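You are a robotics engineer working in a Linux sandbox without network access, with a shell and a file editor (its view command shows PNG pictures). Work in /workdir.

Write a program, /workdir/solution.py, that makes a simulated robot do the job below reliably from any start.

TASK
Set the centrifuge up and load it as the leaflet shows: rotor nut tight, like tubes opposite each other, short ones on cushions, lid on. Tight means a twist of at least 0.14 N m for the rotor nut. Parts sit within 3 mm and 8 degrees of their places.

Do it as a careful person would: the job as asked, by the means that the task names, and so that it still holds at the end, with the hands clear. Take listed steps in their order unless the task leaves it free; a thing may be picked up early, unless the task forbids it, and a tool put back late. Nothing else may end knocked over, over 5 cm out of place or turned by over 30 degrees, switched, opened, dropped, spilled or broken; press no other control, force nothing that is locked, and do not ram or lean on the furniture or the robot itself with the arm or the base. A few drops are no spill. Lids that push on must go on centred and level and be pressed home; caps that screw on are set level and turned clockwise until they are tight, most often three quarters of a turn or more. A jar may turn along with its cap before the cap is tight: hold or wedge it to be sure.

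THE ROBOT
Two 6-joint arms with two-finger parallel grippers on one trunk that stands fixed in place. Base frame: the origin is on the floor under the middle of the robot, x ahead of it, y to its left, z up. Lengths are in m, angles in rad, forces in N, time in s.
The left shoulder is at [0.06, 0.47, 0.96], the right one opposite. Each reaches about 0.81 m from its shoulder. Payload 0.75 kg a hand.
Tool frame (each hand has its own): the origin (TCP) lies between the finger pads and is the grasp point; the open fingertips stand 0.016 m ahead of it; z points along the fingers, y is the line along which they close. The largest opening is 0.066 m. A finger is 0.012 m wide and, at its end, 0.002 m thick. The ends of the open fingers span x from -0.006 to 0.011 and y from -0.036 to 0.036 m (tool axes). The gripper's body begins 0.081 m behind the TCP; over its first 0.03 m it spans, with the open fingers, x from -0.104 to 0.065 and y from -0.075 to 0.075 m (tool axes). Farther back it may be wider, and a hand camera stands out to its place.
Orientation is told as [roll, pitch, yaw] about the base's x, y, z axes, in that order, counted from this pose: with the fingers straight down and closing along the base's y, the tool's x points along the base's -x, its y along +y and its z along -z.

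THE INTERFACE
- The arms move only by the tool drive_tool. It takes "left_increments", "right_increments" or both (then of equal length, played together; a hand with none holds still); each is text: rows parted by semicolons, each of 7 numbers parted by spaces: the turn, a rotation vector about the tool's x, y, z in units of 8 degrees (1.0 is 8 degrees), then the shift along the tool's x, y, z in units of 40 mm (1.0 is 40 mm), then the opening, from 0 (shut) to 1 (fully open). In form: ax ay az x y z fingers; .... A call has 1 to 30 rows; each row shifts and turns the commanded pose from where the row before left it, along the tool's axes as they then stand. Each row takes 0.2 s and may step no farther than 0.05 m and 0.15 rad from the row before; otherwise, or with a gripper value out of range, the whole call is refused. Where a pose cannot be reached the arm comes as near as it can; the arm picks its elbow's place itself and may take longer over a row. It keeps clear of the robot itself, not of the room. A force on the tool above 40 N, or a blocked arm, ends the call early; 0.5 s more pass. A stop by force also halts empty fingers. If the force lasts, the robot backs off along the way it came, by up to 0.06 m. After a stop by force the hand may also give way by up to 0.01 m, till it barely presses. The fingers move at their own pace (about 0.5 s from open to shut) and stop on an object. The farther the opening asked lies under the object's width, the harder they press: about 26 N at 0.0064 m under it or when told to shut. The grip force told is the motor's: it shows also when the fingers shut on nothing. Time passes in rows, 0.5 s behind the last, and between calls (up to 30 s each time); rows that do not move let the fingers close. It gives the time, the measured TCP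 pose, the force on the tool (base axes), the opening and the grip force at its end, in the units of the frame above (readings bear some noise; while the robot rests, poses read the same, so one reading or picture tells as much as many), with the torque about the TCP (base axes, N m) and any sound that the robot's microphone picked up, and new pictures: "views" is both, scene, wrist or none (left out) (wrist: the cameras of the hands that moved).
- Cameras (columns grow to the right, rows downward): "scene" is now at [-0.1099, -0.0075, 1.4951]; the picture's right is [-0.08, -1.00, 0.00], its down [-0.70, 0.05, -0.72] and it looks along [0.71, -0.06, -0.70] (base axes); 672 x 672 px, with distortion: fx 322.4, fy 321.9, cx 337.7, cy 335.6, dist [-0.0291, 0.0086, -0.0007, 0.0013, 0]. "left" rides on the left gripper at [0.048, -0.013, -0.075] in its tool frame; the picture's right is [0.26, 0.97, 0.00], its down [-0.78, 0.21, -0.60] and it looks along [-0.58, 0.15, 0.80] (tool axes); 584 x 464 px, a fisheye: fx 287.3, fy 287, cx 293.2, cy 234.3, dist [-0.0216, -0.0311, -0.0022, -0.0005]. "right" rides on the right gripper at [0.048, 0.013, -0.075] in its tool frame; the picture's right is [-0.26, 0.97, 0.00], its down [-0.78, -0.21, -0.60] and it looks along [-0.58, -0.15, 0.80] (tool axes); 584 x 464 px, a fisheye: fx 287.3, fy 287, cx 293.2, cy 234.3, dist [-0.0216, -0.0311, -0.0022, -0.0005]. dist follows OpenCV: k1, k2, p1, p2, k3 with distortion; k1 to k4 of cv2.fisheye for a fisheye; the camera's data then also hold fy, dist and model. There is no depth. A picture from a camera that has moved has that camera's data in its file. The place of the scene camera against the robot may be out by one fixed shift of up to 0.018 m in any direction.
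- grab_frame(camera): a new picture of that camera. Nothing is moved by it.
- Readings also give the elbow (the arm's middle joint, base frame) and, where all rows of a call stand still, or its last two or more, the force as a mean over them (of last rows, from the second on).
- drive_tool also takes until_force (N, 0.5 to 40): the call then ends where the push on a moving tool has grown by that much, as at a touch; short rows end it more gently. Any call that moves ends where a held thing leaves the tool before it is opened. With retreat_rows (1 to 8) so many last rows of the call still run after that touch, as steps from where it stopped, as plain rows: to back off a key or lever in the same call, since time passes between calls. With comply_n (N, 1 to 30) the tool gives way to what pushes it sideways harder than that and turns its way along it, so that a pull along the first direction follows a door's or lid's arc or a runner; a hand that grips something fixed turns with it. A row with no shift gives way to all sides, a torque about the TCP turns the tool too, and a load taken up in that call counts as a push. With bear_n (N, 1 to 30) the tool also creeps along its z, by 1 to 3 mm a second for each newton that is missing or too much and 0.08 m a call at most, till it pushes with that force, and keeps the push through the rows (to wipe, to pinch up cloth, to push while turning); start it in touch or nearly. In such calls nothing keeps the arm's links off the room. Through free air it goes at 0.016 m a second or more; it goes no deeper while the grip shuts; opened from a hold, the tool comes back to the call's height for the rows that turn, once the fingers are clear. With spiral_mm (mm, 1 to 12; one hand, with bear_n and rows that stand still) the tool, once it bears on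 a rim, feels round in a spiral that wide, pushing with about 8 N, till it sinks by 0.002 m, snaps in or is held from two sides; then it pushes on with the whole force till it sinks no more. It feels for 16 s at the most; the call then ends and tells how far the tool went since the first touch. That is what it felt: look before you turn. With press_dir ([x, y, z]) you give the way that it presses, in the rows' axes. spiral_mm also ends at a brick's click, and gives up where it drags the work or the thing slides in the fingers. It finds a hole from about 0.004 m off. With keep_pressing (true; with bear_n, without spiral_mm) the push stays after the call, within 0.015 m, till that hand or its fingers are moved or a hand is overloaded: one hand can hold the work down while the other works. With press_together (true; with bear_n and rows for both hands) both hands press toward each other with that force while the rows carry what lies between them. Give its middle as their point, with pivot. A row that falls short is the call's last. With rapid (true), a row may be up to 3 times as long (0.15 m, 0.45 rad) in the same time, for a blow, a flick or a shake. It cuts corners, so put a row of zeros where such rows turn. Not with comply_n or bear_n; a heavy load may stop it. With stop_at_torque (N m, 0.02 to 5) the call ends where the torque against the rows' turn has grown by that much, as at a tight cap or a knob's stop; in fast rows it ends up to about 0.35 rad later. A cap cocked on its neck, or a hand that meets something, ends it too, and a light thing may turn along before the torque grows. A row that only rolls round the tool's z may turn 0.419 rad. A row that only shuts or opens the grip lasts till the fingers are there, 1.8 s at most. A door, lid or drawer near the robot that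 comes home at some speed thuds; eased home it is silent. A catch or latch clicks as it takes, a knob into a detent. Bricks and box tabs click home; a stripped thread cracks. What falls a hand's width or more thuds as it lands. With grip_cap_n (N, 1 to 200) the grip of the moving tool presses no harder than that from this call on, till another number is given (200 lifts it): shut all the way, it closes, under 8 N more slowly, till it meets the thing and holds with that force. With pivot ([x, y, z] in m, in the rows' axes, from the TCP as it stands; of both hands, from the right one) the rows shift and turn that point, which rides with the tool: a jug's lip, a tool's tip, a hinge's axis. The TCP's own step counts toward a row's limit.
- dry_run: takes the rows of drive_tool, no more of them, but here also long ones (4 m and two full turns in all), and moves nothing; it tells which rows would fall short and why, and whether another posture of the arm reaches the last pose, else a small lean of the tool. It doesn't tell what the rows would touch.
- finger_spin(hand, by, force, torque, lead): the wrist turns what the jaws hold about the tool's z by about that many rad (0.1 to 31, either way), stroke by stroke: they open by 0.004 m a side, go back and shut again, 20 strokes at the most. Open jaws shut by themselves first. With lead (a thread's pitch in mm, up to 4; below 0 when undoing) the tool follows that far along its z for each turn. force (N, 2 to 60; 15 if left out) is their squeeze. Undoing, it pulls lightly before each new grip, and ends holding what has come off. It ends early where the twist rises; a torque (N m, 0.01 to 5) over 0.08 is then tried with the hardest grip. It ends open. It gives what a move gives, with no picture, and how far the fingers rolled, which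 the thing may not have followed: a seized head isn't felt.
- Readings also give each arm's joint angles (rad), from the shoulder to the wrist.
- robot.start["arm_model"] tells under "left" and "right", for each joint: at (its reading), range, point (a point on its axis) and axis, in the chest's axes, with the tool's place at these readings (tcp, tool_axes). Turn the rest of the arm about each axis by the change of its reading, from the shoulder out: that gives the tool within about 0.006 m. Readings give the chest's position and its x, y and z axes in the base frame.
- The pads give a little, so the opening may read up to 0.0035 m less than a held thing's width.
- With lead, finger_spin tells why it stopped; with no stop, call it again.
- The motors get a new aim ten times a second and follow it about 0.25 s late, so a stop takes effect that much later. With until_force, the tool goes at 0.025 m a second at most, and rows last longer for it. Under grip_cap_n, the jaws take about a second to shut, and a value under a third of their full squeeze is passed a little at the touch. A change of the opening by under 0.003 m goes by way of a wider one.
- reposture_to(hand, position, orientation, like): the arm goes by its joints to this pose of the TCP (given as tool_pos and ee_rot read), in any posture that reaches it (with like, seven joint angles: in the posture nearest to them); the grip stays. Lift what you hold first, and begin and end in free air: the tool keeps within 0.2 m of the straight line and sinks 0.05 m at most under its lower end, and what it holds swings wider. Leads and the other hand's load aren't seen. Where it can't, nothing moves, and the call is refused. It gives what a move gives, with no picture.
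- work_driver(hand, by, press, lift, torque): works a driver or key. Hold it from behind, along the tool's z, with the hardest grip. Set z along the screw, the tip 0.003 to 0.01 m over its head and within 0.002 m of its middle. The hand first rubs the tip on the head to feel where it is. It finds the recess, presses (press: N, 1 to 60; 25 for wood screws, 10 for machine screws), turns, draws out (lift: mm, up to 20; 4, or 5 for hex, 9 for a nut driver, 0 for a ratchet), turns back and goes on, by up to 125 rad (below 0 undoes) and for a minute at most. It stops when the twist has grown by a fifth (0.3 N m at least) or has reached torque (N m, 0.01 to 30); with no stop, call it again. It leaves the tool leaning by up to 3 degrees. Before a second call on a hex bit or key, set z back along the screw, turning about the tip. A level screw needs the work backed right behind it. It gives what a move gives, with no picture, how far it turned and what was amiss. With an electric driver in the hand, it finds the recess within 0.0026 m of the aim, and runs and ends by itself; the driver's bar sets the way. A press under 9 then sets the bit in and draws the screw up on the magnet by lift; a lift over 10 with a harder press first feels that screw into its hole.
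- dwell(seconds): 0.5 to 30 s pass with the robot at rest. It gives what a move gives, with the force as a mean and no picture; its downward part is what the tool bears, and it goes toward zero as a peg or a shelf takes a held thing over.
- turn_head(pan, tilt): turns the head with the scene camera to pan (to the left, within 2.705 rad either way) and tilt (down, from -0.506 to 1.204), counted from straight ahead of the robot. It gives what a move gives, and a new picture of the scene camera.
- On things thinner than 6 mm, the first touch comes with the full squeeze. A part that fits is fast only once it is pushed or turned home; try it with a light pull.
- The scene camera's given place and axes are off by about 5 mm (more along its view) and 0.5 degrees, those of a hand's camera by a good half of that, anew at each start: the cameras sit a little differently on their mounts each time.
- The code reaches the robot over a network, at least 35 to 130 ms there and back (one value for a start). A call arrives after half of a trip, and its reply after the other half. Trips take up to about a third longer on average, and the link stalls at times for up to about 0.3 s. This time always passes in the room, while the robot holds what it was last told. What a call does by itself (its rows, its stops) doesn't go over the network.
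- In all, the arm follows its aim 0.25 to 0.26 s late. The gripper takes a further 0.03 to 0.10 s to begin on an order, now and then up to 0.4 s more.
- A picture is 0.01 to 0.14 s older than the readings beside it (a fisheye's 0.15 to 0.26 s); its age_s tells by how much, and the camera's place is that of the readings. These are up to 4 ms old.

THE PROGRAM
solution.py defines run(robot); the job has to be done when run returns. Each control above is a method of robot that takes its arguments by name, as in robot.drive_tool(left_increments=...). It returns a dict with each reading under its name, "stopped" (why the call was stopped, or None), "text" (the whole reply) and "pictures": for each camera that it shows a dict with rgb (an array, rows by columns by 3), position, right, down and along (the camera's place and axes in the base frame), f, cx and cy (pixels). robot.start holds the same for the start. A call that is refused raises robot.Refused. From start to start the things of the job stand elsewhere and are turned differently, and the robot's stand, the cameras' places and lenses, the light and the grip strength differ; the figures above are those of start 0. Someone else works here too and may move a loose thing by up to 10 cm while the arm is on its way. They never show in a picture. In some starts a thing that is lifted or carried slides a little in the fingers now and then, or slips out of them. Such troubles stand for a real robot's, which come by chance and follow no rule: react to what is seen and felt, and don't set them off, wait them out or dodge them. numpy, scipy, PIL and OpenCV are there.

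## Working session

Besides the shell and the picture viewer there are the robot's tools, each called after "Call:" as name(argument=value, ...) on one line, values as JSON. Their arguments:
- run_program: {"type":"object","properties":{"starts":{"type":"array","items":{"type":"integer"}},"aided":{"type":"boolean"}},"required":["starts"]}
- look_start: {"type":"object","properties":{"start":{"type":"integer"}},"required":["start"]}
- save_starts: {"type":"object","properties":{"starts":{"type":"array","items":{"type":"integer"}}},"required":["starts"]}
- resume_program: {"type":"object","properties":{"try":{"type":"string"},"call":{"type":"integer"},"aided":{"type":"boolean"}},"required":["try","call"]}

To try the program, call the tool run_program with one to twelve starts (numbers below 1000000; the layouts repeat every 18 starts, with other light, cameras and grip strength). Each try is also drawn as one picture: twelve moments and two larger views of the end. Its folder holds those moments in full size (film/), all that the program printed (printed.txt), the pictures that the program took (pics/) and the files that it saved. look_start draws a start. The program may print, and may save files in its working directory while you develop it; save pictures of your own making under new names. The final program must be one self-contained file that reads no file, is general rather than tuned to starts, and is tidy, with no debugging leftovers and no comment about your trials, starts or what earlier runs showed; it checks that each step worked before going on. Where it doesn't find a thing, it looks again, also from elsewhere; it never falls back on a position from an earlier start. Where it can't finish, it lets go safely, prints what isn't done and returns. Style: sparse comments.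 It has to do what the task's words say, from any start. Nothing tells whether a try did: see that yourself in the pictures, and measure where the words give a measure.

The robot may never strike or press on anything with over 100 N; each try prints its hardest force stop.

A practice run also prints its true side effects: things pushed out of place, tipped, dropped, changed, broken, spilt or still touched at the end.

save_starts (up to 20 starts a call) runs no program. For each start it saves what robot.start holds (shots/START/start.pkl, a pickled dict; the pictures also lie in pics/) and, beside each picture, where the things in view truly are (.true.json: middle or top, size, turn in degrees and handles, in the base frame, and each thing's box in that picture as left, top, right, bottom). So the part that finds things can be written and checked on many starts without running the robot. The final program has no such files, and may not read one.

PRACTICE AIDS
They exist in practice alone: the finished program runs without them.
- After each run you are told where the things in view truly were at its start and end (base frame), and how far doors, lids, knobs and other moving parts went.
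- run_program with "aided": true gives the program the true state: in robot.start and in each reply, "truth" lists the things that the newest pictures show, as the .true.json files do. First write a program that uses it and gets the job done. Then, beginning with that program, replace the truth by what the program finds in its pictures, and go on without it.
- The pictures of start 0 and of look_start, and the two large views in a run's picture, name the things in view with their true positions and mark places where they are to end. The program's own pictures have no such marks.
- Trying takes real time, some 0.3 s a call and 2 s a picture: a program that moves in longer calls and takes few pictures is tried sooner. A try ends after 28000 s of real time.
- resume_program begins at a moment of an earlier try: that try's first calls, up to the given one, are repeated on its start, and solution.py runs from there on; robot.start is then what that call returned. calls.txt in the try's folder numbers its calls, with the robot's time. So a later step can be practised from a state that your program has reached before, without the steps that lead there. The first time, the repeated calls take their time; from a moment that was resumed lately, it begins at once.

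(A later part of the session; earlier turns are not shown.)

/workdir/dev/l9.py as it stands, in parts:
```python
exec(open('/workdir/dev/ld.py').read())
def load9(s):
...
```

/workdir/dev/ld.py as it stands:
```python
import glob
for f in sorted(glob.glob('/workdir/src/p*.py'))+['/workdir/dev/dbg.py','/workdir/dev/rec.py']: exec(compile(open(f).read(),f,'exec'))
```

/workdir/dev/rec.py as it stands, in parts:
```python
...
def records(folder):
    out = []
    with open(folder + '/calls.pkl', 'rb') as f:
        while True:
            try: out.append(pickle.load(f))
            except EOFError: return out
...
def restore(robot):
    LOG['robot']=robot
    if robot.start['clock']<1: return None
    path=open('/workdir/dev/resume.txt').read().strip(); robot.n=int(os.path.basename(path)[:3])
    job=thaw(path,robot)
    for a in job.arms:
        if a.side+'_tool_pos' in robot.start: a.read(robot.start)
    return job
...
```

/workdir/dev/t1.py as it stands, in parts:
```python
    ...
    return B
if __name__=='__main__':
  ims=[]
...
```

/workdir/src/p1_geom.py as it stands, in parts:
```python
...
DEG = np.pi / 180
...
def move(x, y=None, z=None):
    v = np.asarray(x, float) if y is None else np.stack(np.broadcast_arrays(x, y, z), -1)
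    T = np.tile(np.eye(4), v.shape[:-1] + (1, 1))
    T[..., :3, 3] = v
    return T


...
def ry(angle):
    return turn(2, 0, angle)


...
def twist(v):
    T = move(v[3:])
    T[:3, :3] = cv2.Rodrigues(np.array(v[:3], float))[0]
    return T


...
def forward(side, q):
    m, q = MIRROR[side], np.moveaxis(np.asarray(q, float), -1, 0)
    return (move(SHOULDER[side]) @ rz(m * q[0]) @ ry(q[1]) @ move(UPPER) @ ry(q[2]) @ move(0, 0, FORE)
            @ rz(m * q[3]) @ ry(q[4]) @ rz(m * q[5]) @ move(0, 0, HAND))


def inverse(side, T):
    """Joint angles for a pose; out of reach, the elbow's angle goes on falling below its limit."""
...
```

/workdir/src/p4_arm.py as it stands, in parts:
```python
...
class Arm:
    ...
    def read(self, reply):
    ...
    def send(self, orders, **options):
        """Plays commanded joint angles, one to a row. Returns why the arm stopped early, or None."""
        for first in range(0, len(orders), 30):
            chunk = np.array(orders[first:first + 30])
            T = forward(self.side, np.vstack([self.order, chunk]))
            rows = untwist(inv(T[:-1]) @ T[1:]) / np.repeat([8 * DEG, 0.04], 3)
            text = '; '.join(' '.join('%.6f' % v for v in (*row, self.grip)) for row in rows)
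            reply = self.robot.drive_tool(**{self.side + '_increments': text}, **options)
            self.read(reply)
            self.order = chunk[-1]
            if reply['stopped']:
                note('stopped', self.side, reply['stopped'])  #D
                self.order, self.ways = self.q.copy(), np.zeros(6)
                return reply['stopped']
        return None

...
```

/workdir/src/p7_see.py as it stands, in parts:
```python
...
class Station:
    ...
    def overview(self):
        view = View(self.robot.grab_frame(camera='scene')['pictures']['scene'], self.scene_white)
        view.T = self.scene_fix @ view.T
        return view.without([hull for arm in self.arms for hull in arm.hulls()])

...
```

```bash
cd /workdir; cut -c1-190 runs/010_start7/log.txt; echo; grep -v part runs/010_start2/log.txt | cut -c1-190 | tail -n +14; cat > dev/sh.py <<'E'
import sys,glob,cv2,numpy as np
run=glob.glob('/workdir/runs/'+sys.argv[1]+'*')[0]; a,b=int(sys.argv[2]),int(sys.argv[3]); tags=sys.argv[4].split(',') if len(sys.argv)>4 else None
fs=[f for f in sorted(glob.glob(run+'/show/*.jpg')) if a<=int(f.split('/')[-1][:3])<=b and (not tags or f[:-4].split('_')[-1] in tags)]
ims=[cv2.resize(cv2.imread(f),(380,380)) for f in fs[:20]]; c=min(5,len(ims))
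while len(ims)%c: ims.append(ims[0]*0)
cv2.imwrite('/workdir/v/a.png',np.vstack([np.hstack(ims[i:i+c]) for i in range(0,len(ims),c)])); print(len(fs))
E
python3 dev/sh.py 010_start7 0 85
```

```text
  7 bearing left 0.99 263 [-0.4 -0.7  1.  -5.1  2.9  7.2]
  9 bearing left 0.98 243 [-0.4 -1.1 -0.4 -0.1  0.5 -0.7]
 12 bearing left 0.99 285 [ 0.  -0.1  0.1  0.7  0.6 -0.1]
 14 bearing left 0.98 275 [ 0.5  0.2  0.1 -0.6  2.8  0.2]
 17 bearing left 0.97 325 [ 0.3  0.2 -0.2  0.7  1.1  1.5]
 19 bearing left 0.99 297 [-0.4 -0.4  0.2  1.2 -1.3 -0.1]
 22 bearing right 1.0 256 [ 0.2 -1.8 -0.6 -1.3 -0.6  5.6]
 25 bearing right 0.98 274 [-0.  -0.1 -0.1 -0.3 -3.5 -1.6]
 29 bearing right 0.99 291 [ 0.4 -0.3 -0.   1.2  2.3  0.7]
 31 bearing right 0.99 332 [ 0.4 -0.1 -0.  -1.1  2.3 -2.4]
 34 bearing right 0.98 306 [0.1 0.1 0.2 0.2 0.5 0.7]
 36 bearing right 0.98 268 [-0.  -0.1  0.1 -0.4 -0.6 -0.7]
 58 machine [  0.    0.   -2.1 441.5  11.9 740. ] [array([ 0. ,  0.1, -1.3]), array([-0. , -0.1, -0.8])]
 58 part rotor [5.2  0.88] [ -0.   -0.4 -29.5 436.9 336.4 744.7]
 58 part sleeve [7.81 0.91] [ -0.1   0.2  -0.  413.8 216.5 744.5]
 58 part sleeve [5.22 0.86] [  0.2  -0.1   0.  669.3 316.8 742.2]
 58 part sleeve [5.07 0.82] [ -0.3  -0.8   0.  335.5 476.9 743.2]
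 58 part sleeve [4.25 0.79] [ -0.1  -0.3   0.  614.4  47.9 738.9]
 58 part sleeve [4.02 0.81] [  1.8  -0.1   0.  600.6 419.6 742.1]
 58 part sleeve [1.81 0.7 ] [  0.1   3.7   0.1 556.2 206.8 745. ]
 58 part damper ring [4.29 0.95] [ -1.1  -1.    0.1 255.5 350.2 743. ]
 58 part lid [4.77 0.64] [  -0.6    0.2   -0.1  415.  -262.1  744.1]
 58 part rotor nut [5.63 0.84] [  0.2   0.   -0.  616.3 224.4 742.6]
 58 part yellow tube [9.64 0.66] [   1.6    3.1    0.2  557.9 -199.   744.8]
 58 part yellow tube [8.22 0.6 ] [   1.8    1.3    0.1  560.8 -278.7  742.4]
 58 part purple tube [8.45 0.62] [   2.    -0.6    0.1  563.4 -239.3  743.4]
 58 part purple tube [7.95 0.64] [  -0.2    0.3   -0.   562.6 -321.4  744.2]
 58 part green tube [8.27 0.75] [ -3.3  -1.6  -0.  657.3 -73.8 739.5]
 58 part green tube [7.68 0.71] [  -2.9   -1.     0.4  668.3 -283.3  740.2]
 58 part cushion [5.59 0.97] [  0.8  -0.    0.  630.2 297.8 742. ]
 58 part cushion [4.56 1.  ] [  0.9  -0.2   0.  644.2 379.9 741.8]
 58 snapshot 186
 58 options [(np.float64(0.8), 'l'), (np.float64(inf), 'r')]
 60 pick damper ring left 0.7 far 1.00 [ -0.2  -0.8   0.6 254.5 350.7 741.8] grip [ 22.8 173.5   1.    3.2   0.   17.5] [ 0.51 -0.18  2.34  0.03  1.02  0.2 ]
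 62   near 0.94 [ 0.2  0.6 -1.1] [  0.4  -0.7   1.  254.6 351.3 740.7]
 64    settle [ 0.8 -0.4 -1. ]
 65    settle [ 0.7 -0.3 -0.9]
 66    settle [ 0.6 -0.3 -0.9]
 67   shut 34.9 [ 22.  168.5   2.5   2.    2.   18.1]
 68 place 0.6 [0.83 0.88 0.81 0.12 1.31 2.32]
 72   anchor left 0.94 235 [-0.  -0.   0.   0.1 -0.6  0.1]
 73   anchor right 0.98 280 [ 0.  -0.1 -0.   0.6  0.1  0.1]
 73   held 0.87 [ 2.5  2.2  0.4 -0.5  0.4 -1. ] to seat [ -4.   -0.4 105.3   2.2   1.5  82.5]
 74    settle [-0.3 -1.8 -1.3]
 75    settle [ 0.4  0.5 -0.8]
 76    settle [-0.3  0.7  0.7]
 77    settle [-0.2  0.5  1.3]
 78    settle [ 0.  -0.6  2.4]
 79    settle [ 0.5 -0.8  3.4]
 80    settle [ 0.8 -0.9  3.1]
 82   anchor left 0.93 211 [-0.1 -0.1  0.1  0.4 -0.3 -0.4]
 83   anchor right 0.96 268 [-0.   0.  -0.  -0.4 -0.3 -0.2]
 83   held 0.86 [ 0.9  1.4  0.1 -0.1  0.2 -0.1] to seat [ -0.9   0.4 105.5  -2.    0.4  67. ]
 84   in [ -1.6   0.3 105.5   1.3   0.3  67.1] [-0.9  1.   0.2]
 85   down [ -3.    0.9 104.6   2.8  -6.6  41.1] [-17.7  20.8  25.6]
 86   anchor left 0.94 171 [-0.1  0.   0.2 -1.  -0.8  0.6]
 87   anchor right 0.94 241 [ 0.1  0.2  0.1 -0.9  0.8  0.5]
 87   held 0.77 [  0.3 -20.2  -0.1  -2.3  -0.2  -2.9] to seat [ 10.8 -17.8 103.1   1.7  -1.5  45.4]
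 91   anchor left 0.87 292 [ 0.5  0.2 -0.4  0.4  2.2 -0.4]
 91   anchor right 0.94 269 [-0.  -0.2 -0.1  0.9 -0.5 -0.4]
 91   after 0.21 [ -1.3  -4.6 104.9  -1.1   3.3   2.8]
 91 snapshot 259
 91 options [(np.float64(0.5), 'l'), (np.float64(inf), 'r')]
 93 pick rotor left 0.3 far 0.90 [ -0.   -0.2 -29.8 436.8 336.1 744.7] grip [  65.3 -157.7   -5.7    9.6   -0.    45. ] [ 0.46  0.25  1.77 -0.18  1.13  1.83]
 96   near 0.84 [-0.   0.4  0.2] [  0.1   0.1 -29.5 436.8 336.5 744.9]
 98    settle [-0.2 -0.   0.5]
 99   shut 38.8 [  65.7 -160.2   -6.     8.7   -0.4   44.5]
100 place 0.3 [ 0.88  0.91  0.64 -0.01  1.44  0.03]
105   anchor left 0.0 0 [-0. -0.  0.  0.  0. -0.]
106   anchor right 0.99 155 [ 0.2 -0.2 -0.   1.2  0.5 -0.1]
106   held 0.84 [ 1.2 -0.3 -0.3 -0.3  0.5 -0. ] to seat [  -0.9    0.4 -119.4    1.    -0.1   63.6]
107    settle [-1.7 -0.7 -4.3]
108    settle [-1.9  2.5 -6.9]
109    settle [-0.2  0.6 -3.7]
110    settle [-0.4  1.  -3.4]
111    settle [ 0.6 -0.4  2.4]
112    settle [ 0.9 -1.3  1.7]
113    settle [ 0.1 -1.1  3. ]
115   anchor left 0.0 0 [-0.  0. -0. -0.  0. -0.]
116   anchor right 0.99 139 [ 0.  -0.  -0.1 -0.   0.  -0.3]
116   held 0.83 [-0.  0. -0. -0. -0. -0.] to seat [   1.     0.4 -120.4   -0.8    0.3   55.3]
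117   in [   1.     0.1 -120.3    0.1   -1.    55.1] [-5.3  6.1 -4.4]
118   down [  -0.8   -3.1 -119.8    2.    -8.7   34.6] [-3.6  5.4 23.1]
119   anchor left 0.53 11 [ 0.   0.   0.1 -0.3 -0.6  0.1]
120   anchor right 0.93 121 [ 0.   0.   0.1 -0.7 -0.3  0. ]
120   held 0.26 [-0.6  3.  -2.1  2.  -0.  -1.4] to seat [   0.4    0.3 -117.6    0.5   -4.9   35.9]
124   anchor left 0.28 216 [-0.1  0.1  0.1 -0.6 -0.5 -0.1]
124   anchor right 0.63 216 [-0.   0.1 -0.   0.2  0.6 -0.1]
124   after 0.15 [   2.7    4.  -118.8   -1.1    4.4    2.4]
124 snapshot 329
124 end: 124 calls 45 pics, 329 s, 270 s waiting

 57 snapshot 178
 57 options [(np.float64(0.5), 'l'), (np.float64(inf), 'r')]
 59 pick damper ring left 0.3 far 0.93 [ -2.5   0.4   1.6 618.3 267.8 739.9] grip [ -21.6 -163.7    2.8    6.1    0.1   20.5] [ 0.36  0.67  1.14 -0.    1.09  0.05]
 61   near 0.91 [0.3 0.5 0.2] [ -0.6   0.4   1.3 618.6 268.3 740.1]
 63    settle [0.6 0.1 0.8]
 64   shut 34.1 [ -20.8 -165.     5.     5.6    0.6   20. ]
 65 place 0.1 [ 0.82  0.71  1.12 -0.03  1.08 -0.07]
 69   anchor left 0.97 213 [-0.  -0.1 -0.  -0.2 -1.4 -0.2]
 70   anchor right 0.99 210 [ 0.1  0.  -0.1 -0.2  0.5  0. ]
 70   held 0.84 [-2.6  1.7  0.7 -0.1  0.  -0.1] to seat [  3.3  -0.8 -29.9   1.7  -0.   88. ]
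 71    settle [ 0.8 -1.8 -0.5]
 72    settle [ 0.5 -1.1 -0.6]
 73    settle [ 0.4 -0.9 -0.6]
 74    settle [ 0.3 -0.8 -0.5]
 75    settle [ 0.5 -0.7  0.4]
 76    settle [ 0.3 -0.5  0.3]
 77   anchor left 0.97 200 [-0.1  0.   0.1 -0.3  0.  -0.3]
 78   anchor right 0.98 197 [ 0.   0.  -0.   0.3  0.   0. ]
 78   held 0.86 [ 0.4  0.  -0.1  0.1  0.  -0.2] to seat [  0.1   0.1 -29.9  -0.5   0.9  68.7]
 79   in [  0.2   1.1 -30.3  -0.7  -0.6  58. ] [-4.7  4.9  0.3]
 80   down [ -1.   -2.  -30.1   6.1  -5.4  37.8] [-15.3  15.3  27.7]
 81   anchor left 1.0 153 [ 0.1  0.  -0.   0.2 -0.   0.7]
 82   anchor right 1.0 174 [ 0.   0.  -0.  -0.5 -0.3  0.3]
 82   held 0.24 [-0.6  1.9  0.2  2.9 -0.4 -5.5] to seat [  0.5  -0.8 -30.1   1.8  -1.7  42.6]
 86   anchor left 0.96 218 [ 0.  -0.  -0.1  0.2  0.6 -0.8]
 86   anchor right 0.97 189 [-0.  -0.  -0.   0.3  0.2 -0.3]
 86   after 0.16 [  6.   -0.5 -30.1  -0.5   5.6   2.9]
 86 snapshot 243
 86 options [(np.float64(0.3), 'l'), (np.float64(inf), 'r')]
 88 pick rotor left 0.2 far 0.92 [  0.3   0.5 -29.3 412.9 386.6 742.8] grip [   0.  -175.    -0.     6.7    0.    45.4] [ 0.24  0.09  1.99 -0.01  0.98 -0.33]
 90   near 0.74 [ 1.  -0.5  1.2] [ -0.1   0.1 -29.5 413.9 386.1 744. ]
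 92    settle [-0.4 -1.2 -0.2]
 93    settle [-0.2  0.5  0.2]
 94   shut 40.2 [   0.9 -178.1    1.5    5.7    1.1   45.3]
 94 end: 94 calls 37 pics, 261 s, 207 s waiting
10
```

View /workdir/v/a.png

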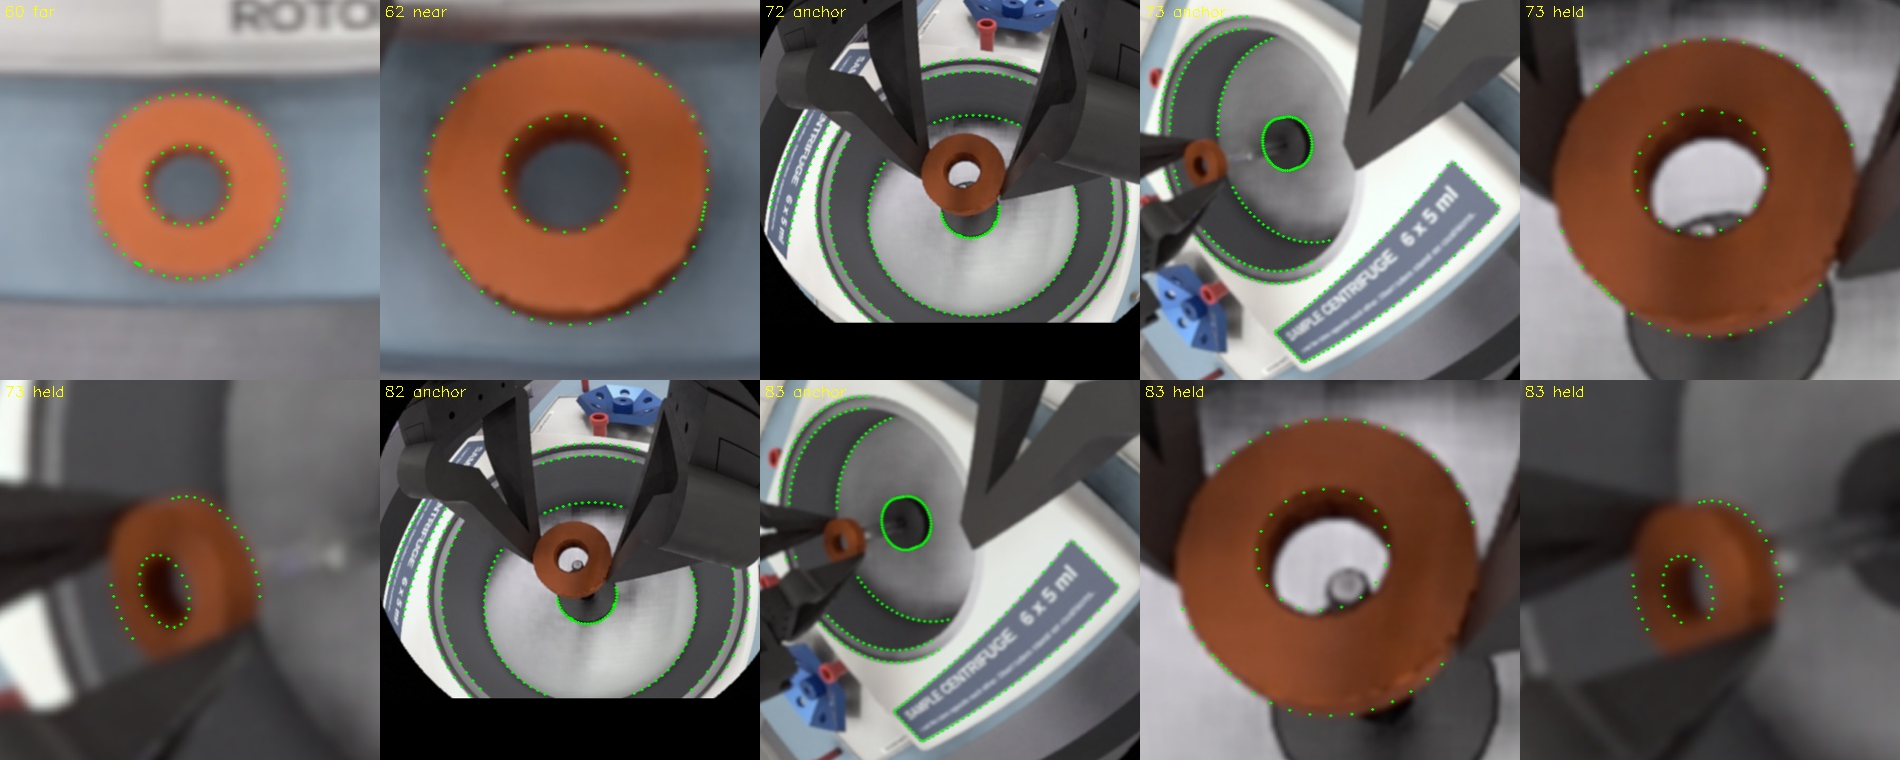

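```bash
cd /workdir; cat > dev/jl.py <<'E'
exec(open('/workdir/dev/ld.py').read())
def jlog(folder,side):
    R=records(folder); out=[]
    def q_of(r):
        T=move(r[side+'_tool_pos']); T[:3,:3]=Rotation.from_euler('xyz',r[side+'_ee_rot']).as_matrix(); return inverse(side,T@ry(np.pi))
    C=forward(side,q_of(R[0][2]))
    for i,(n,kw,r) in enumerate(R):
        if n=='drive_tool' and side+'_increments' in kw:
            rows=[np.array(x.split(),float) for x in kw[side+'_increments'].split(';')]
            for x in rows: C=C@twist(x[:6]*np.repeat([8*DEG,0.04],3))
            if r['stopped']: C=forward(side,q_of(r))
            out.append((i,len(rows),inverse(side,C),q_of(r),r))
        elif n=='grab_frame' and kw['camera']==side and out: pass
    return out
if __name__=='__main__':
    L=jlog(glob.glob('/workdir/runs/'+sys.argv[1]+'*')[0],sys.argv[2]); a,b=int(sys.argv[3]),int(sys.argv[4])
    for p,c in zip(L,L[1:]):
        if a<=c[0]<=b: print('%3d r%2d'%c[:2],'do',((c[2]-p[2])/DEG).round(2),'dq',((c[3]-p[3])/DEG).round(2),'lag',((c[2]-c[3])/DEG).round(2))
E
python3 dev/jl.py 010_start7 left 61 85 | cut -c1-200;  python3 dev/jl.py 010_start7 left 104 118; python3 dev/jl.py 010_start2 left 68 80
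```

```text
 61 r 9 do [  1.02  18.92   8.53   0.23 -26.51   0.89] dq [  1.67  18.51   8.54   0.8  -26.2    0.79] lag [-0.15  1.16  0.27 -1.24 -0.14  0.76]
 63 r 4 do [-1.23  5.76 -2.52  0.    0.   -0.  ] dq [-0.78  6.14 -1.93  0.16 -0.26  0.19] lag [-0.6   0.77 -0.32 -1.4   0.12  0.57]
 64 r 3 do [-0.37  3.17 -1.57 -0.    0.    0.  ] dq [-0.35  2.96 -1.56 -0.23  0.34 -0.1 ] lag [-0.62  0.98 -0.34 -1.17 -0.22  0.67]
 65 r 2 do [-0.    0.34 -0.24  0.   -0.   -0.  ] dq [-0.01  0.08 -0.11  0.04  0.14 -0.05] lag [-0.6   1.24 -0.47 -1.21 -0.36  0.72]
 66 r 2 do [-0.    0.28 -0.18 -0.    0.    0.  ] dq [ 0.    0.01 -0.02 -0.03  0.01 -0.08] lag [-0.6   1.51 -0.63 -1.18 -0.37  0.8 ]
 67 r 2 do [0. 0. 0. 0. 0. 0.] dq [ 0.24  0.14 -0.19  0.6   0.1  -0.38] lag [-0.84  1.38 -0.44 -1.77 -0.47  1.18]
 68 r10 do [  0.   -26.2   -6.89  -0.97  31.9    1.48] dq [ -0.55 -24.09  -6.83  -2.    31.12   2.4 ] lag [-0.29 -0.74 -0.51 -0.74  0.31  0.27]
 69 r25 do [ 18.37  57.57 -88.01   5.65  14.68 119.46] dq [ 17.97  56.49 -88.42   5.13  15.08 119.66] lag [ 0.11  0.35 -0.1  -0.23 -0.1   0.06]
 71 r 2 do [ 0.17  0.08  3.45  0.38 -3.65 -0.78] dq [ 0.21  0.22  2.34  0.22 -3.13 -0.45] lag [ 0.07  0.21  1.01 -0.07 -0.63 -0.27]
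 74 r 3 do [-0.33  4.74 -7.86  0.26  6.56  0.82] dq [-0.01  5.1  -7.81  0.21  6.76  0.89] lag [-0.25 -0.14  0.96 -0.01 -0.82 -0.33]
 75 r 2 do [ 0.46  0.36 -0.59 -0.   -0.    0.  ] dq [ 0.18  0.37 -0.62  0.05  0.13 -0.09] lag [ 0.03 -0.15  0.99 -0.06 -0.96 -0.24]
 76 r 2 do [-0.34  0.08 -0.    0.    0.    0.  ] dq [-0.09  0.3  -0.29  0.17 -0.   -0.12] lag [-0.22 -0.38  1.27 -0.23 -0.95 -0.12]
 77 r 2 do [-0.03 -1.59  0.57  0.   -0.    0.  ] dq [ 0.04 -0.02  0.14 -0.12 -0.09  0.04] lag [-0.29 -1.94  1.7  -0.11 -0.87 -0.16]
 78 r 2 do [-0.   -0.24  0.21  0.   -0.   -0.  ] dq [-0.05  0.13 -0.06  0.    0.26 -0.05] lag [-0.23 -2.32  1.96 -0.11 -1.13 -0.11]
 79 r 2 do [ 0.32 -0.19  0.   -0.   -0.   -0.  ] dq [ 0.04 -0.14  0.46 -0.05 -0.29  0.12] lag [ 0.05 -2.36  1.51 -0.06 -0.83 -0.23]
 80 r 2 do [-0.   -0.27 -0.33  0.   -0.   -0.  ] dq [ 0.04 -0.01 -0.07 -0.09  0.15  0.07] lag [ 0.   -2.62  1.24  0.03 -0.98 -0.3 ]
 81 r 2 do [-0.    0.09 -0.22  0.   -0.   -0.  ] dq [ 0.   -0.05 -0.01  0.33 -0.02 -0.04] lag [ 0.   -2.48  1.03 -0.3  -0.97 -0.25]
 84 r 3 do [-0.35  2.46 -0.49 -0.    0.    0.  ] dq [-0.12 -0.09  0.1  -0.22 -0.56 -0.22] lag [-0.23  0.07  0.44 -0.08 -0.41 -0.04]
 85 r10 do [ 0.39  4.71  3.04  0.05 -6.56 -1.43] dq [ 0.2   1.52  2.16  0.55 -4.89 -1.28] lag [-0.04  3.27  1.31 -0.58 -2.08 -0.19]
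104 r 2 do [ 0.   -1.86  3.01  0.25 -2.38 -0.28] dq [ 0.06  0.31  2.78  0.05 -2.41 -0.12] lag [ 0.13 -2.46  0.3  -0.09 -0.18 -0.45]
107 r 2 do [ 0.46 -0.16  0.74 -1.56 -0.65  0.14] dq [ 0.48  0.08 -0.11 -1.21  0.01 -0.27] lag [ 0.11 -2.7   1.15 -0.44 -0.84 -0.04]
108 r 2 do [ 0.18  2.22 -0.58  0.    0.   -0.  ] dq [ 0.21 -0.02 -0.42 -0.07 -0.19 -0.06] lag [ 0.08 -0.46  0.98 -0.37 -0.64  0.02]
109 r 2 do [ 0.   -0.13  0.72 -0.    0.   -0.  ] dq [ 0.   -0.08  0.73  0.02 -0.08  0.01] lag [ 0.08 -0.51  0.98 -0.38 -0.57  0.01]
110 r 2 do [-0.    0.33 -0.19  0.   -0.   -0.  ] dq [ 0.01  0.19 -0.31 -0.    0.12  0.  ] lag [ 0.07 -0.37  1.09 -0.38 -0.69  0.01]
111 r 2 do [-0.2   0.24  0.24  0.    0.    0.  ] dq [ 0.01  0.42  0.25 -0.04 -0.04  0.01] lag [-0.14 -0.55  1.08 -0.34 -0.65 -0.01]
112 r 2 do [ 0.   -1.9  -0.24  0.   -0.    0.  ] dq [-0.03  0.05 -0.23  0.01  0.41 -0.05] lag [-0.11 -2.5   1.08 -0.36 -1.06  0.04]
113 r 2 do [-0.    1.77 -0.43  0.    0.   -0.  ] dq [-0.01  0.06  0.14 -0.12 -0.32  0.02] lag [-0.1  -0.78  0.51 -0.24 -0.74  0.02]
114 r 2 do [ 0.26 -1.94  0.05 -0.   -0.    0.  ] dq [ 0.09 -0.09  0.38 -0.02 -0.4   0.11] lag [ 0.07 -2.63  0.17 -0.22 -0.34 -0.09]
117 r 3 do [-0.25  2.66 -0.59  0.    0.   -0.  ] dq [-0.01  0.18 -0.32 -0.01 -0.15 -0.01] lag [-0.17 -0.15 -0.1  -0.21 -0.2  -0.08]
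118 r10 do [-0.3   0.75  8.82  0.9  -9.82  0.69] dq [-0.25 -1.27  6.61  0.49 -8.28  0.47] lag [-0.22  1.87  2.1   0.2  -1.74  0.14]
 68 r 3 do [-0.26  2.56  2.51  0.35 -3.13 -0.14] dq [ 0.03 -0.04  2.7   0.2  -3.22 -0.03] lag [-0.32  0.18  0.86  0.01 -0.56 -0.28]
 71 r 2 do [-1.14 -0.02  3.47  3.79 -4.2  -2.42] dq [-1.1   0.02  3.79  3.54 -4.2  -1.92] lag [-0.36  0.14  0.53  0.26 -0.56 -0.78]
 72 r 2 do [ 0.3   0.31 -0.67 -0.    0.    0.  ] dq [ 0.01  0.    0.    0.05 -0.18 -0.35] lag [-0.07  0.45 -0.14  0.2  -0.38 -0.43]
 73 r 2 do [-0.01 -0.07  0.15 -0.    0.   -0.  ] dq [ 0.01  0.05 -0.08 -0.    0.04  0.01] lag [-0.09  0.33  0.1   0.21 -0.42 -0.44]
 74 r 2 do [ 0.    0.19 -0.18  0.    0.    0.  ] dq [-0.01  0.04 -0.05  0.02  0.01 -0.07] lag [-0.08  0.48 -0.03  0.19 -0.43 -0.37]
 75 r 2 do [-0.01  0.16 -0.15  0.   -0.   -0.  ] dq [ 0.02  0.05  0.09 -0.01 -0.14  0.02] lag [-0.11  0.59 -0.28  0.19 -0.29 -0.39]
 76 r 2 do [ 0.02  0.06 -0.09 -0.   -0.   -0.  ] dq [ 0.01  0.04 -0.09 -0.    0.05  0.01] lag [-0.11  0.61 -0.28  0.2  -0.34 -0.4 ]
 79 r 2 do [ 0.07  1.17 -0.33 -0.    0.    0.  ] dq [ 0.02  1.48 -0.69  0.35  0.04 -0.53] lag [-0.05  0.29  0.07 -0.15 -0.38  0.13]
 80 r 9 do [ 0.04  3.98  4.19 -0.   -9.11 -0.5 ] dq [ 0.05  1.06  2.77 -0.07 -7.07 -0.15] lag [-0.06  3.22  1.5  -0.08 -2.43 -0.23]
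```

```bash
cd /workdir; ls; wc -l src/*.py dev/*.py; cat mk.sh; cat src/p1_geom.py src/p4_arm.py
```

```text
__pycache__
dev
mk.sh
pics
runs
shots
solution.py
src
start0
v
   137 src/p1_geom.py
   258 src/p2_vision.py
   214 src/p3_things.py
   151 src/p4_arm.py
   114 src/p5_bench.py
   125 src/p6_plan.py
   190 src/p7_see.py
   134 src/p8_job.py
    26 dev/a1.py
     9 dev/a2.py
    20 dev/a3.py
    11 dev/a4.py
    19 dev/a5.py
    49 dev/a6.py
     3 dev/a7.py
    37 dev/a8.py
    22 dev/bun.py
    61 dev/bun2.py
    18 dev/cfit.py
    95 dev/d0.py
    38 dev/dbg.py
    26 dev/e1.py
    39 dev/e2.py
    37 dev/e3.py
    35 dev/e4.py
    30 dev/ffit.py
    19 dev/ffit2.py
    19 dev/ffit3.py
    27 dev/ffit4.py
    78 dev/fit0.py
   107 dev/fit1.py
    18 dev/jl.py
    46 dev/kfit.py
    18 dev/kfit2.py
    22 dev/kfit3.py
    16 dev/kin0.py
    15 dev/l8.py
     9 dev/l9.py
     2 dev/ld.py
    30 dev/lib0.py
    15 dev/mont.py
    72 dev/rec.py
    21 dev/rfit.py
     6 dev/sh.py
    26 dev/t1.py
    49 dev/vis0.py
    37 dev/x1.py
    79 dev/x2.py
    56 dev/x3.py
  2685 total
#!/bin/bash
cd /workdir; cat src/p*.py dev/dbg.py dev/rec.py $@ > solution.py; python3 -m py_compile solution.py && python3 -m pyflakes solution.py 2>/dev/null | head
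"""Sets up and loads a bench centrifuge with two arms and their hand cameras.

Poses are 4x4 matrices in the base frame. A part's origin is the middle of its foot, its z runs up its axis.
"""
import copy
import itertools

import cv2
import numpy as np
from scipy.optimize import least_squares
from scipy.spatial.distance import cdist
from scipy.spatial.transform import Rotation

MM = 0.001
DEG = np.pi / 180
TABLE = 0.74
UP = np.array([0.0, 0.0, 1.0])


class Trouble(Exception):
    """A step that did not work out."""


# ---------------------------------------------------------------- poses

def move(x, y=None, z=None):
    v = np.asarray(x, float) if y is None else np.stack(np.broadcast_arrays(x, y, z), -1)
    T = np.tile(np.eye(4), v.shape[:-1] + (1, 1))
    T[..., :3, 3] = v
    return T


def turn(i, j, angle):
    T = np.tile(np.eye(4), np.shape(angle) + (1, 1))
    T[..., i, i] = T[..., j, j] = np.cos(angle)
    T[..., j, i] = np.sin(angle)
    T[..., i, j] = -T[..., j, i]
    return T


def rx(angle):
    return turn(1, 2, angle)


def ry(angle):
    return turn(2, 0, angle)


def rz(angle):
    return turn(0, 1, angle)


def inv(T):
    return np.linalg.inv(T)


def pos(T):
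    return T[..., :3, 3]


def axis(T):
    return T[..., :3, 2]


def norm(v):
    return np.linalg.norm(v, axis=-1)


def unit(v):
    return np.asarray(v, float) / (norm(v)[..., None] + 1e-12)


def wrap(angle, period=2 * np.pi):
    return (angle + period / 2) % period - period / 2


def carry(T, points):
    return np.asarray(points, float) @ np.swapaxes(T[..., :3, :3], -1, -2) + (T[..., None, :3, 3] if T.ndim > 2 else pos(T))


def twist(v):
    T = move(v[3:])
    T[:3, :3] = cv2.Rodrigues(np.array(v[:3], float))[0]
    return T


def untwist(T):
    return np.concatenate([Rotation.from_matrix(T[..., :3, :3]).as_rotvec(), pos(T)], -1)


def heading(T):
    return np.arctan2(T[1, 0], T[0, 0])


def along(point, direction):
    """The pose at a point with its z along a direction and its y level."""
    d = unit(direction)
    return move(point) @ rz(np.arctan2(d[1], d[0])) @ ry(np.arccos(np.clip(d[2], -1, 1)))


def aim(azimuth, tilt):
    """Fingers pointing down, then tilted toward an azimuth; the hand camera is on the low side."""
    return rz(azimuth) @ ry(np.pi - np.asarray(tilt, float))


# ---------------------------------------------------------------- kinematics

SHOULDER = {'left': np.array([0.06, 0.47, 0.96]), 'right': np.array([0.06, -0.47, 0.96])}
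MIRROR = {'left': -1, 'right': 1}
UPPER, FORE, HAND = np.array([0.05955, 0, 0.3]), 0.3, 0.1997
CRANK = np.arctan2(UPPER[0], UPPER[2])
LOW = np.array([-2.9, -1.7, CRANK + 0.1, -2.9, 0.15, -2.93])
HIGH = np.array([2.9, 1.18, 2.9, 2.9, 2.15, 2.93])


def forward(side, q):
    m, q = MIRROR[side], np.moveaxis(np.asarray(q, float), -1, 0)
    return (move(SHOULDER[side]) @ rz(m * q[0]) @ ry(q[1]) @ move(UPPER) @ ry(q[2]) @ move(0, 0, FORE)
            @ rz(m * q[3]) @ ry(q[4]) @ rz(m * q[5]) @ move(0, 0, HAND))


def inverse(side, T):
    """Joint angles for a pose; out of reach, the elbow's angle goes on falling below its limit."""
    m, upper = MIRROR[side], norm(UPPER)
    d = pos(T) - HAND * axis(T) - SHOULDER[side]
    c = (norm(d) ** 2 - upper ** 2 - FORE ** 2) / (2 * upper * FORE)
    bend = np.arccos(np.clip(c, -1, 1))
    pan = np.arctan2(d[..., 1], d[..., 0])
    lift = (np.arctan2(norm(d[..., :2]), d[..., 2]) - CRANK
            - np.arctan2(FORE * np.sin(bend), upper + FORE * np.cos(bend)))
    W = ry(-lift - bend - CRANK) @ rz(-pan) @ T
    return np.stack([m * pan, lift, bend + CRANK - 5 * np.maximum(c - 1, 0), m * np.arctan2(W[..., 1, 2], W[..., 0, 2]),
                     np.arccos(np.clip(W[..., 2, 2], -1, 1)), m * np.arctan2(W[..., 2, 1], -W[..., 2, 0])], -1)


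def slack(q):
    return np.minimum(q - LOW, HIGH - q).min(-1)


# ---------------------------------------------------------------- an arm

# What the readings miss: joint offsets, the joints' give under gravity, the fingers' place on the wrist, the shoulder's.
ERROR_SPREAD = np.concatenate([[0.04] * 6, [0.03] * 6, spread(0.5, 1.5), [3 * MM] * 3])


def gravity(side, q):
    m = MIRROR[side]
    upper, fore = np.sin(q[..., 1] + CRANK), np.sin(q[..., 1] + q[..., 2])
    elbow = rz(m * q[..., 0]) @ ry(q[..., 1] + q[..., 2])
    moment = np.cross(axis(forward(side, q)), -UP)
    pitch, roll, bend = ((moment * a).sum(-1) for a in (elbow[..., :3, 1], m * axis(elbow), (elbow @ rz(m * q[..., 3]))[..., :3, 1]))
    return np.stack([0 * fore, 0.55 * upper + 0.35 * fore + 0.1 * pitch, 0.75 * fore + 0.25 * pitch, roll, bend, 0 * fore], -1)


def true_pose(side, q, errors):
    return move(errors[18:]) @ forward(side, q + errors[:6] + errors[6:12] * gravity(side, q)) @ twist(errors[12:18])


class Arm:
    def __init__(self, robot, side):
        self.robot, self.side = robot, side
        self.errors, self.fix, self.sightings = np.zeros(21), np.eye(4), []
        self.lead = np.array([0, -0.7, 0.1, 0, 0, 0]) * DEG
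        self.play = np.array([0.15, 1.1, 0.25, 0.25, 0.25, 0.2]) * DEG
        self.ways, self.grip, self.held, self.hold, self.white = np.zeros(6), 1.0, None, None, 1.0
        self.read(robot.start)
        self.order = self.q.copy()
        self.told_mount = self.mount = inv(forward(side, self.q)) @ View(robot.start['pictures'][side]).T

    def read(self, reply):
        side, T = self.side, move(reply[self.side + '_tool_pos'])
        T[:3, :3] = Rotation.from_euler('xyz', reply[side + '_ee_rot']).as_matrix()
        self.q = inverse(side, T @ ry(np.pi))
        self.opening, self.force = reply[side + '_opening'], np.array(reply[side + '_ft_force'])
        self.torque = np.array(reply[side + '_wrist_torque'])
        if self.held:
            self.held.T = self.pose() @ self.hold

    def pose(self, q=None):
        return self.fix @ true_pose(self.side, self.q if q is None else q, self.errors)

    def joints(self, T):
        e = self.errors
        q = ideal = inverse(self.side, move(-e[18:]) @ inv(self.fix) @ T @ inv(twist(e[12:18])))
        for _ in range(2):
            q = ideal - e[:6] - e[6:12] * gravity(self.side, q)
        q[..., 2] = np.where(ideal[..., 2] < CRANK + 0.05, np.minimum(q[..., 2], ideal[..., 2]), q[..., 2])
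        return q

    def forearm(self, q):
        elbow = move(SHOULDER[self.side]) @ rz(MIRROR[self.side] * q[..., 0]) @ ry(q[..., 1]) @ move(UPPER)
        return carry(elbow @ ry(q[..., 2]), np.linspace([0, 0, 0], [0, 0, FORE], 7))

    def hulls(self):
        cube = np.array(list(itertools.product((-0.035, 0.035), repeat=3)))
        return ([carry(self.pose(), hull) for hull in hand_hulls(self.side, self.opening)]
                + [(self.forearm(self.q)[:, None] + cube).reshape(-1, 3)])

    def look(self):
        view = View(self.robot.grab_frame(camera=self.side)['pictures'][self.side], self.white)
        self.q = inverse(self.side, view.T @ inv(self.told_mount))
        view.T = self.mount
        view.paint(view.blind, finger_hulls(self.opening), 2)
        view.arm, view.T = self, self.pose() @ self.mount
        return view

    def find_mount(self):
        """Finds the camera's place on the hand from the open fingers' edges."""
        view = View(self.robot.grab_frame(camera=self.side)['pictures'][self.side])
        view.T, shifts = self.told_mount, steps(9 * MM, MM)
        T = search([view], finger_outline, np.eye(4), grid(0, 0, 0, shifts, shifts, shifts))
        T, matched = fit([view], finger_outline, T, spread(0.25, 3), about=view.T, prior=np.eye(4))
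        self.mount = inv(T) @ self.told_mount
        return matched

    def send(self, orders, **options):
        """Plays commanded joint angles, one to a row. Returns why the arm stopped early, or None."""
        for first in range(0, len(orders), 30):
            chunk = np.array(orders[first:first + 30])
            T = forward(self.side, np.vstack([self.order, chunk]))
            rows = untwist(inv(T[:-1]) @ T[1:]) / np.repeat([8 * DEG, 0.04], 3)
            text = '; '.join(' '.join('%.6f' % v for v in (*row, self.grip)) for row in rows)
            reply = self.robot.drive_tool(**{self.side + '_increments': text}, **options)
            self.read(reply)
            self.order = chunk[-1]
            if reply['stopped']:
                note('stopped', self.side, reply['stopped'])  #D
                self.order, self.ways = self.q.copy(), np.zeros(6)
                return reply['stopped']
        return None

    def follow(self, path, speed=1.0, **options):
        """Goes through joint angles, easing in and out, and leads each joint by its friction."""
        start, orders, ways = self.q, [self.order], self.ways
        for a, b in zip([self.q, *path], path):
            moving = abs(b - a) > 0.02 * DEG
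            ways, before = np.where(moving, np.sign(b - a), ways), ways
            orders.append(np.where(moving & (ways != before), a + self.lead + 0.8 * ways * self.play, orders[-1]))
            orders.append(np.where(moving, b + self.lead + ways * self.play, orders[-1]))
        fine = np.vstack([orders[0]] + [np.linspace(a, b, 5)[1:] for a, b in zip(orders, orders[1:])])
        T = forward(self.side, fine)
        d = untwist(inv(T[:-1]) @ T[1:])
        effort = np.max([norm(d[:, :3]) / 0.125, norm(d[:, 3:]) / 0.04, abs(np.diff(fine, axis=0)).max(1) / 0.14], 0)
        effort = np.concatenate([[0], np.cumsum(effort / np.tile(np.repeat([1, speed], 4), len(path)) + 1e-9)])
        count = int(np.ceil(effort[-1]))
        pace = np.ones(count) if count < 4 else np.concatenate([[0.4, 0.8], np.ones(count - 2), [0.65, 0.3]])
        marks = np.cumsum(pace) / pace.sum() * effort[-1]
        rows = list(np.column_stack([np.interp(marks, effort, column) for column in fine.T]))
        stopped = self.send(rows + rows[-1:], **options)
        if not stopped:
            self.ways = ways
            self.learn(abs(self.q - start))
        return stopped

    def learn(self, moved):
        surprise = np.clip(self.order - self.q - self.lead - self.ways * self.play, -DEG, DEG) * (moved > 0.02 * DEG)
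        self.play = np.clip(self.play + 0.1 * surprise * self.ways * (moved > 0.3 * DEG), 0.1 * DEG, 2 * DEG)
        self.lead += surprise * [0.7, 0.9, 0.7, 0.3, 0.3, 0.3]

    def glide(self, *poses, speed=0.6, **options):
        """Takes the tool along straight lines."""
        way = [self.pose()]
        for T in poses:
            start, step = way[-1], untwist(inv(way[-1]) @ T)
            way += [start @ twist(step * s) for s in np.linspace(0, 1, int(norm(step[3:]) / 0.02 + norm(step[:3]) / 0.2) + 2)[1:]]
        return self.follow(np.clip(self.joints(np.array(way[1:])), LOW, HIGH), speed, **options)

    def nudge(self, point, goal, speed=0.3, **options):
        """Takes a point of the tool a short way with the first three joints; the wrist's are too coarse."""
        q = self.q.copy()
        for _ in range(3):
            P = carry(self.pose(q + 1e-5 * np.eye(4, 6, -1)), [point])[:, 0]
            J = (P[1:] - P[0]).T / 1e-5
            q[:3] += np.linalg.solve(J.T @ J + 1e-4 * np.eye(3), J.T @ (goal - P[0]))
        return self.follow([np.clip(q, LOW - 0.05, HIGH + 0.05)], speed, **options)

    def settle(self, point, goal, direction, tolerance):
        """Nudges until a point of the tool is on the line through a goal, and roughly at the goal."""
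        for attempt in range(7):
            miss = goal - carry(self.pose(), point)
            note('   settle', (miss / MM).round(1))  #D
            if norm(miss - 0.6 * (miss @ direction) * direction) < tolerance * (1 + 0.1 * attempt):
                break
            self.nudge(point, goal)

    def jaws(self, opening, **options):
        self.grip = float(np.clip(opening / STROKE, 0, 1))
        return self.send([self.order] * 2, **options)
```

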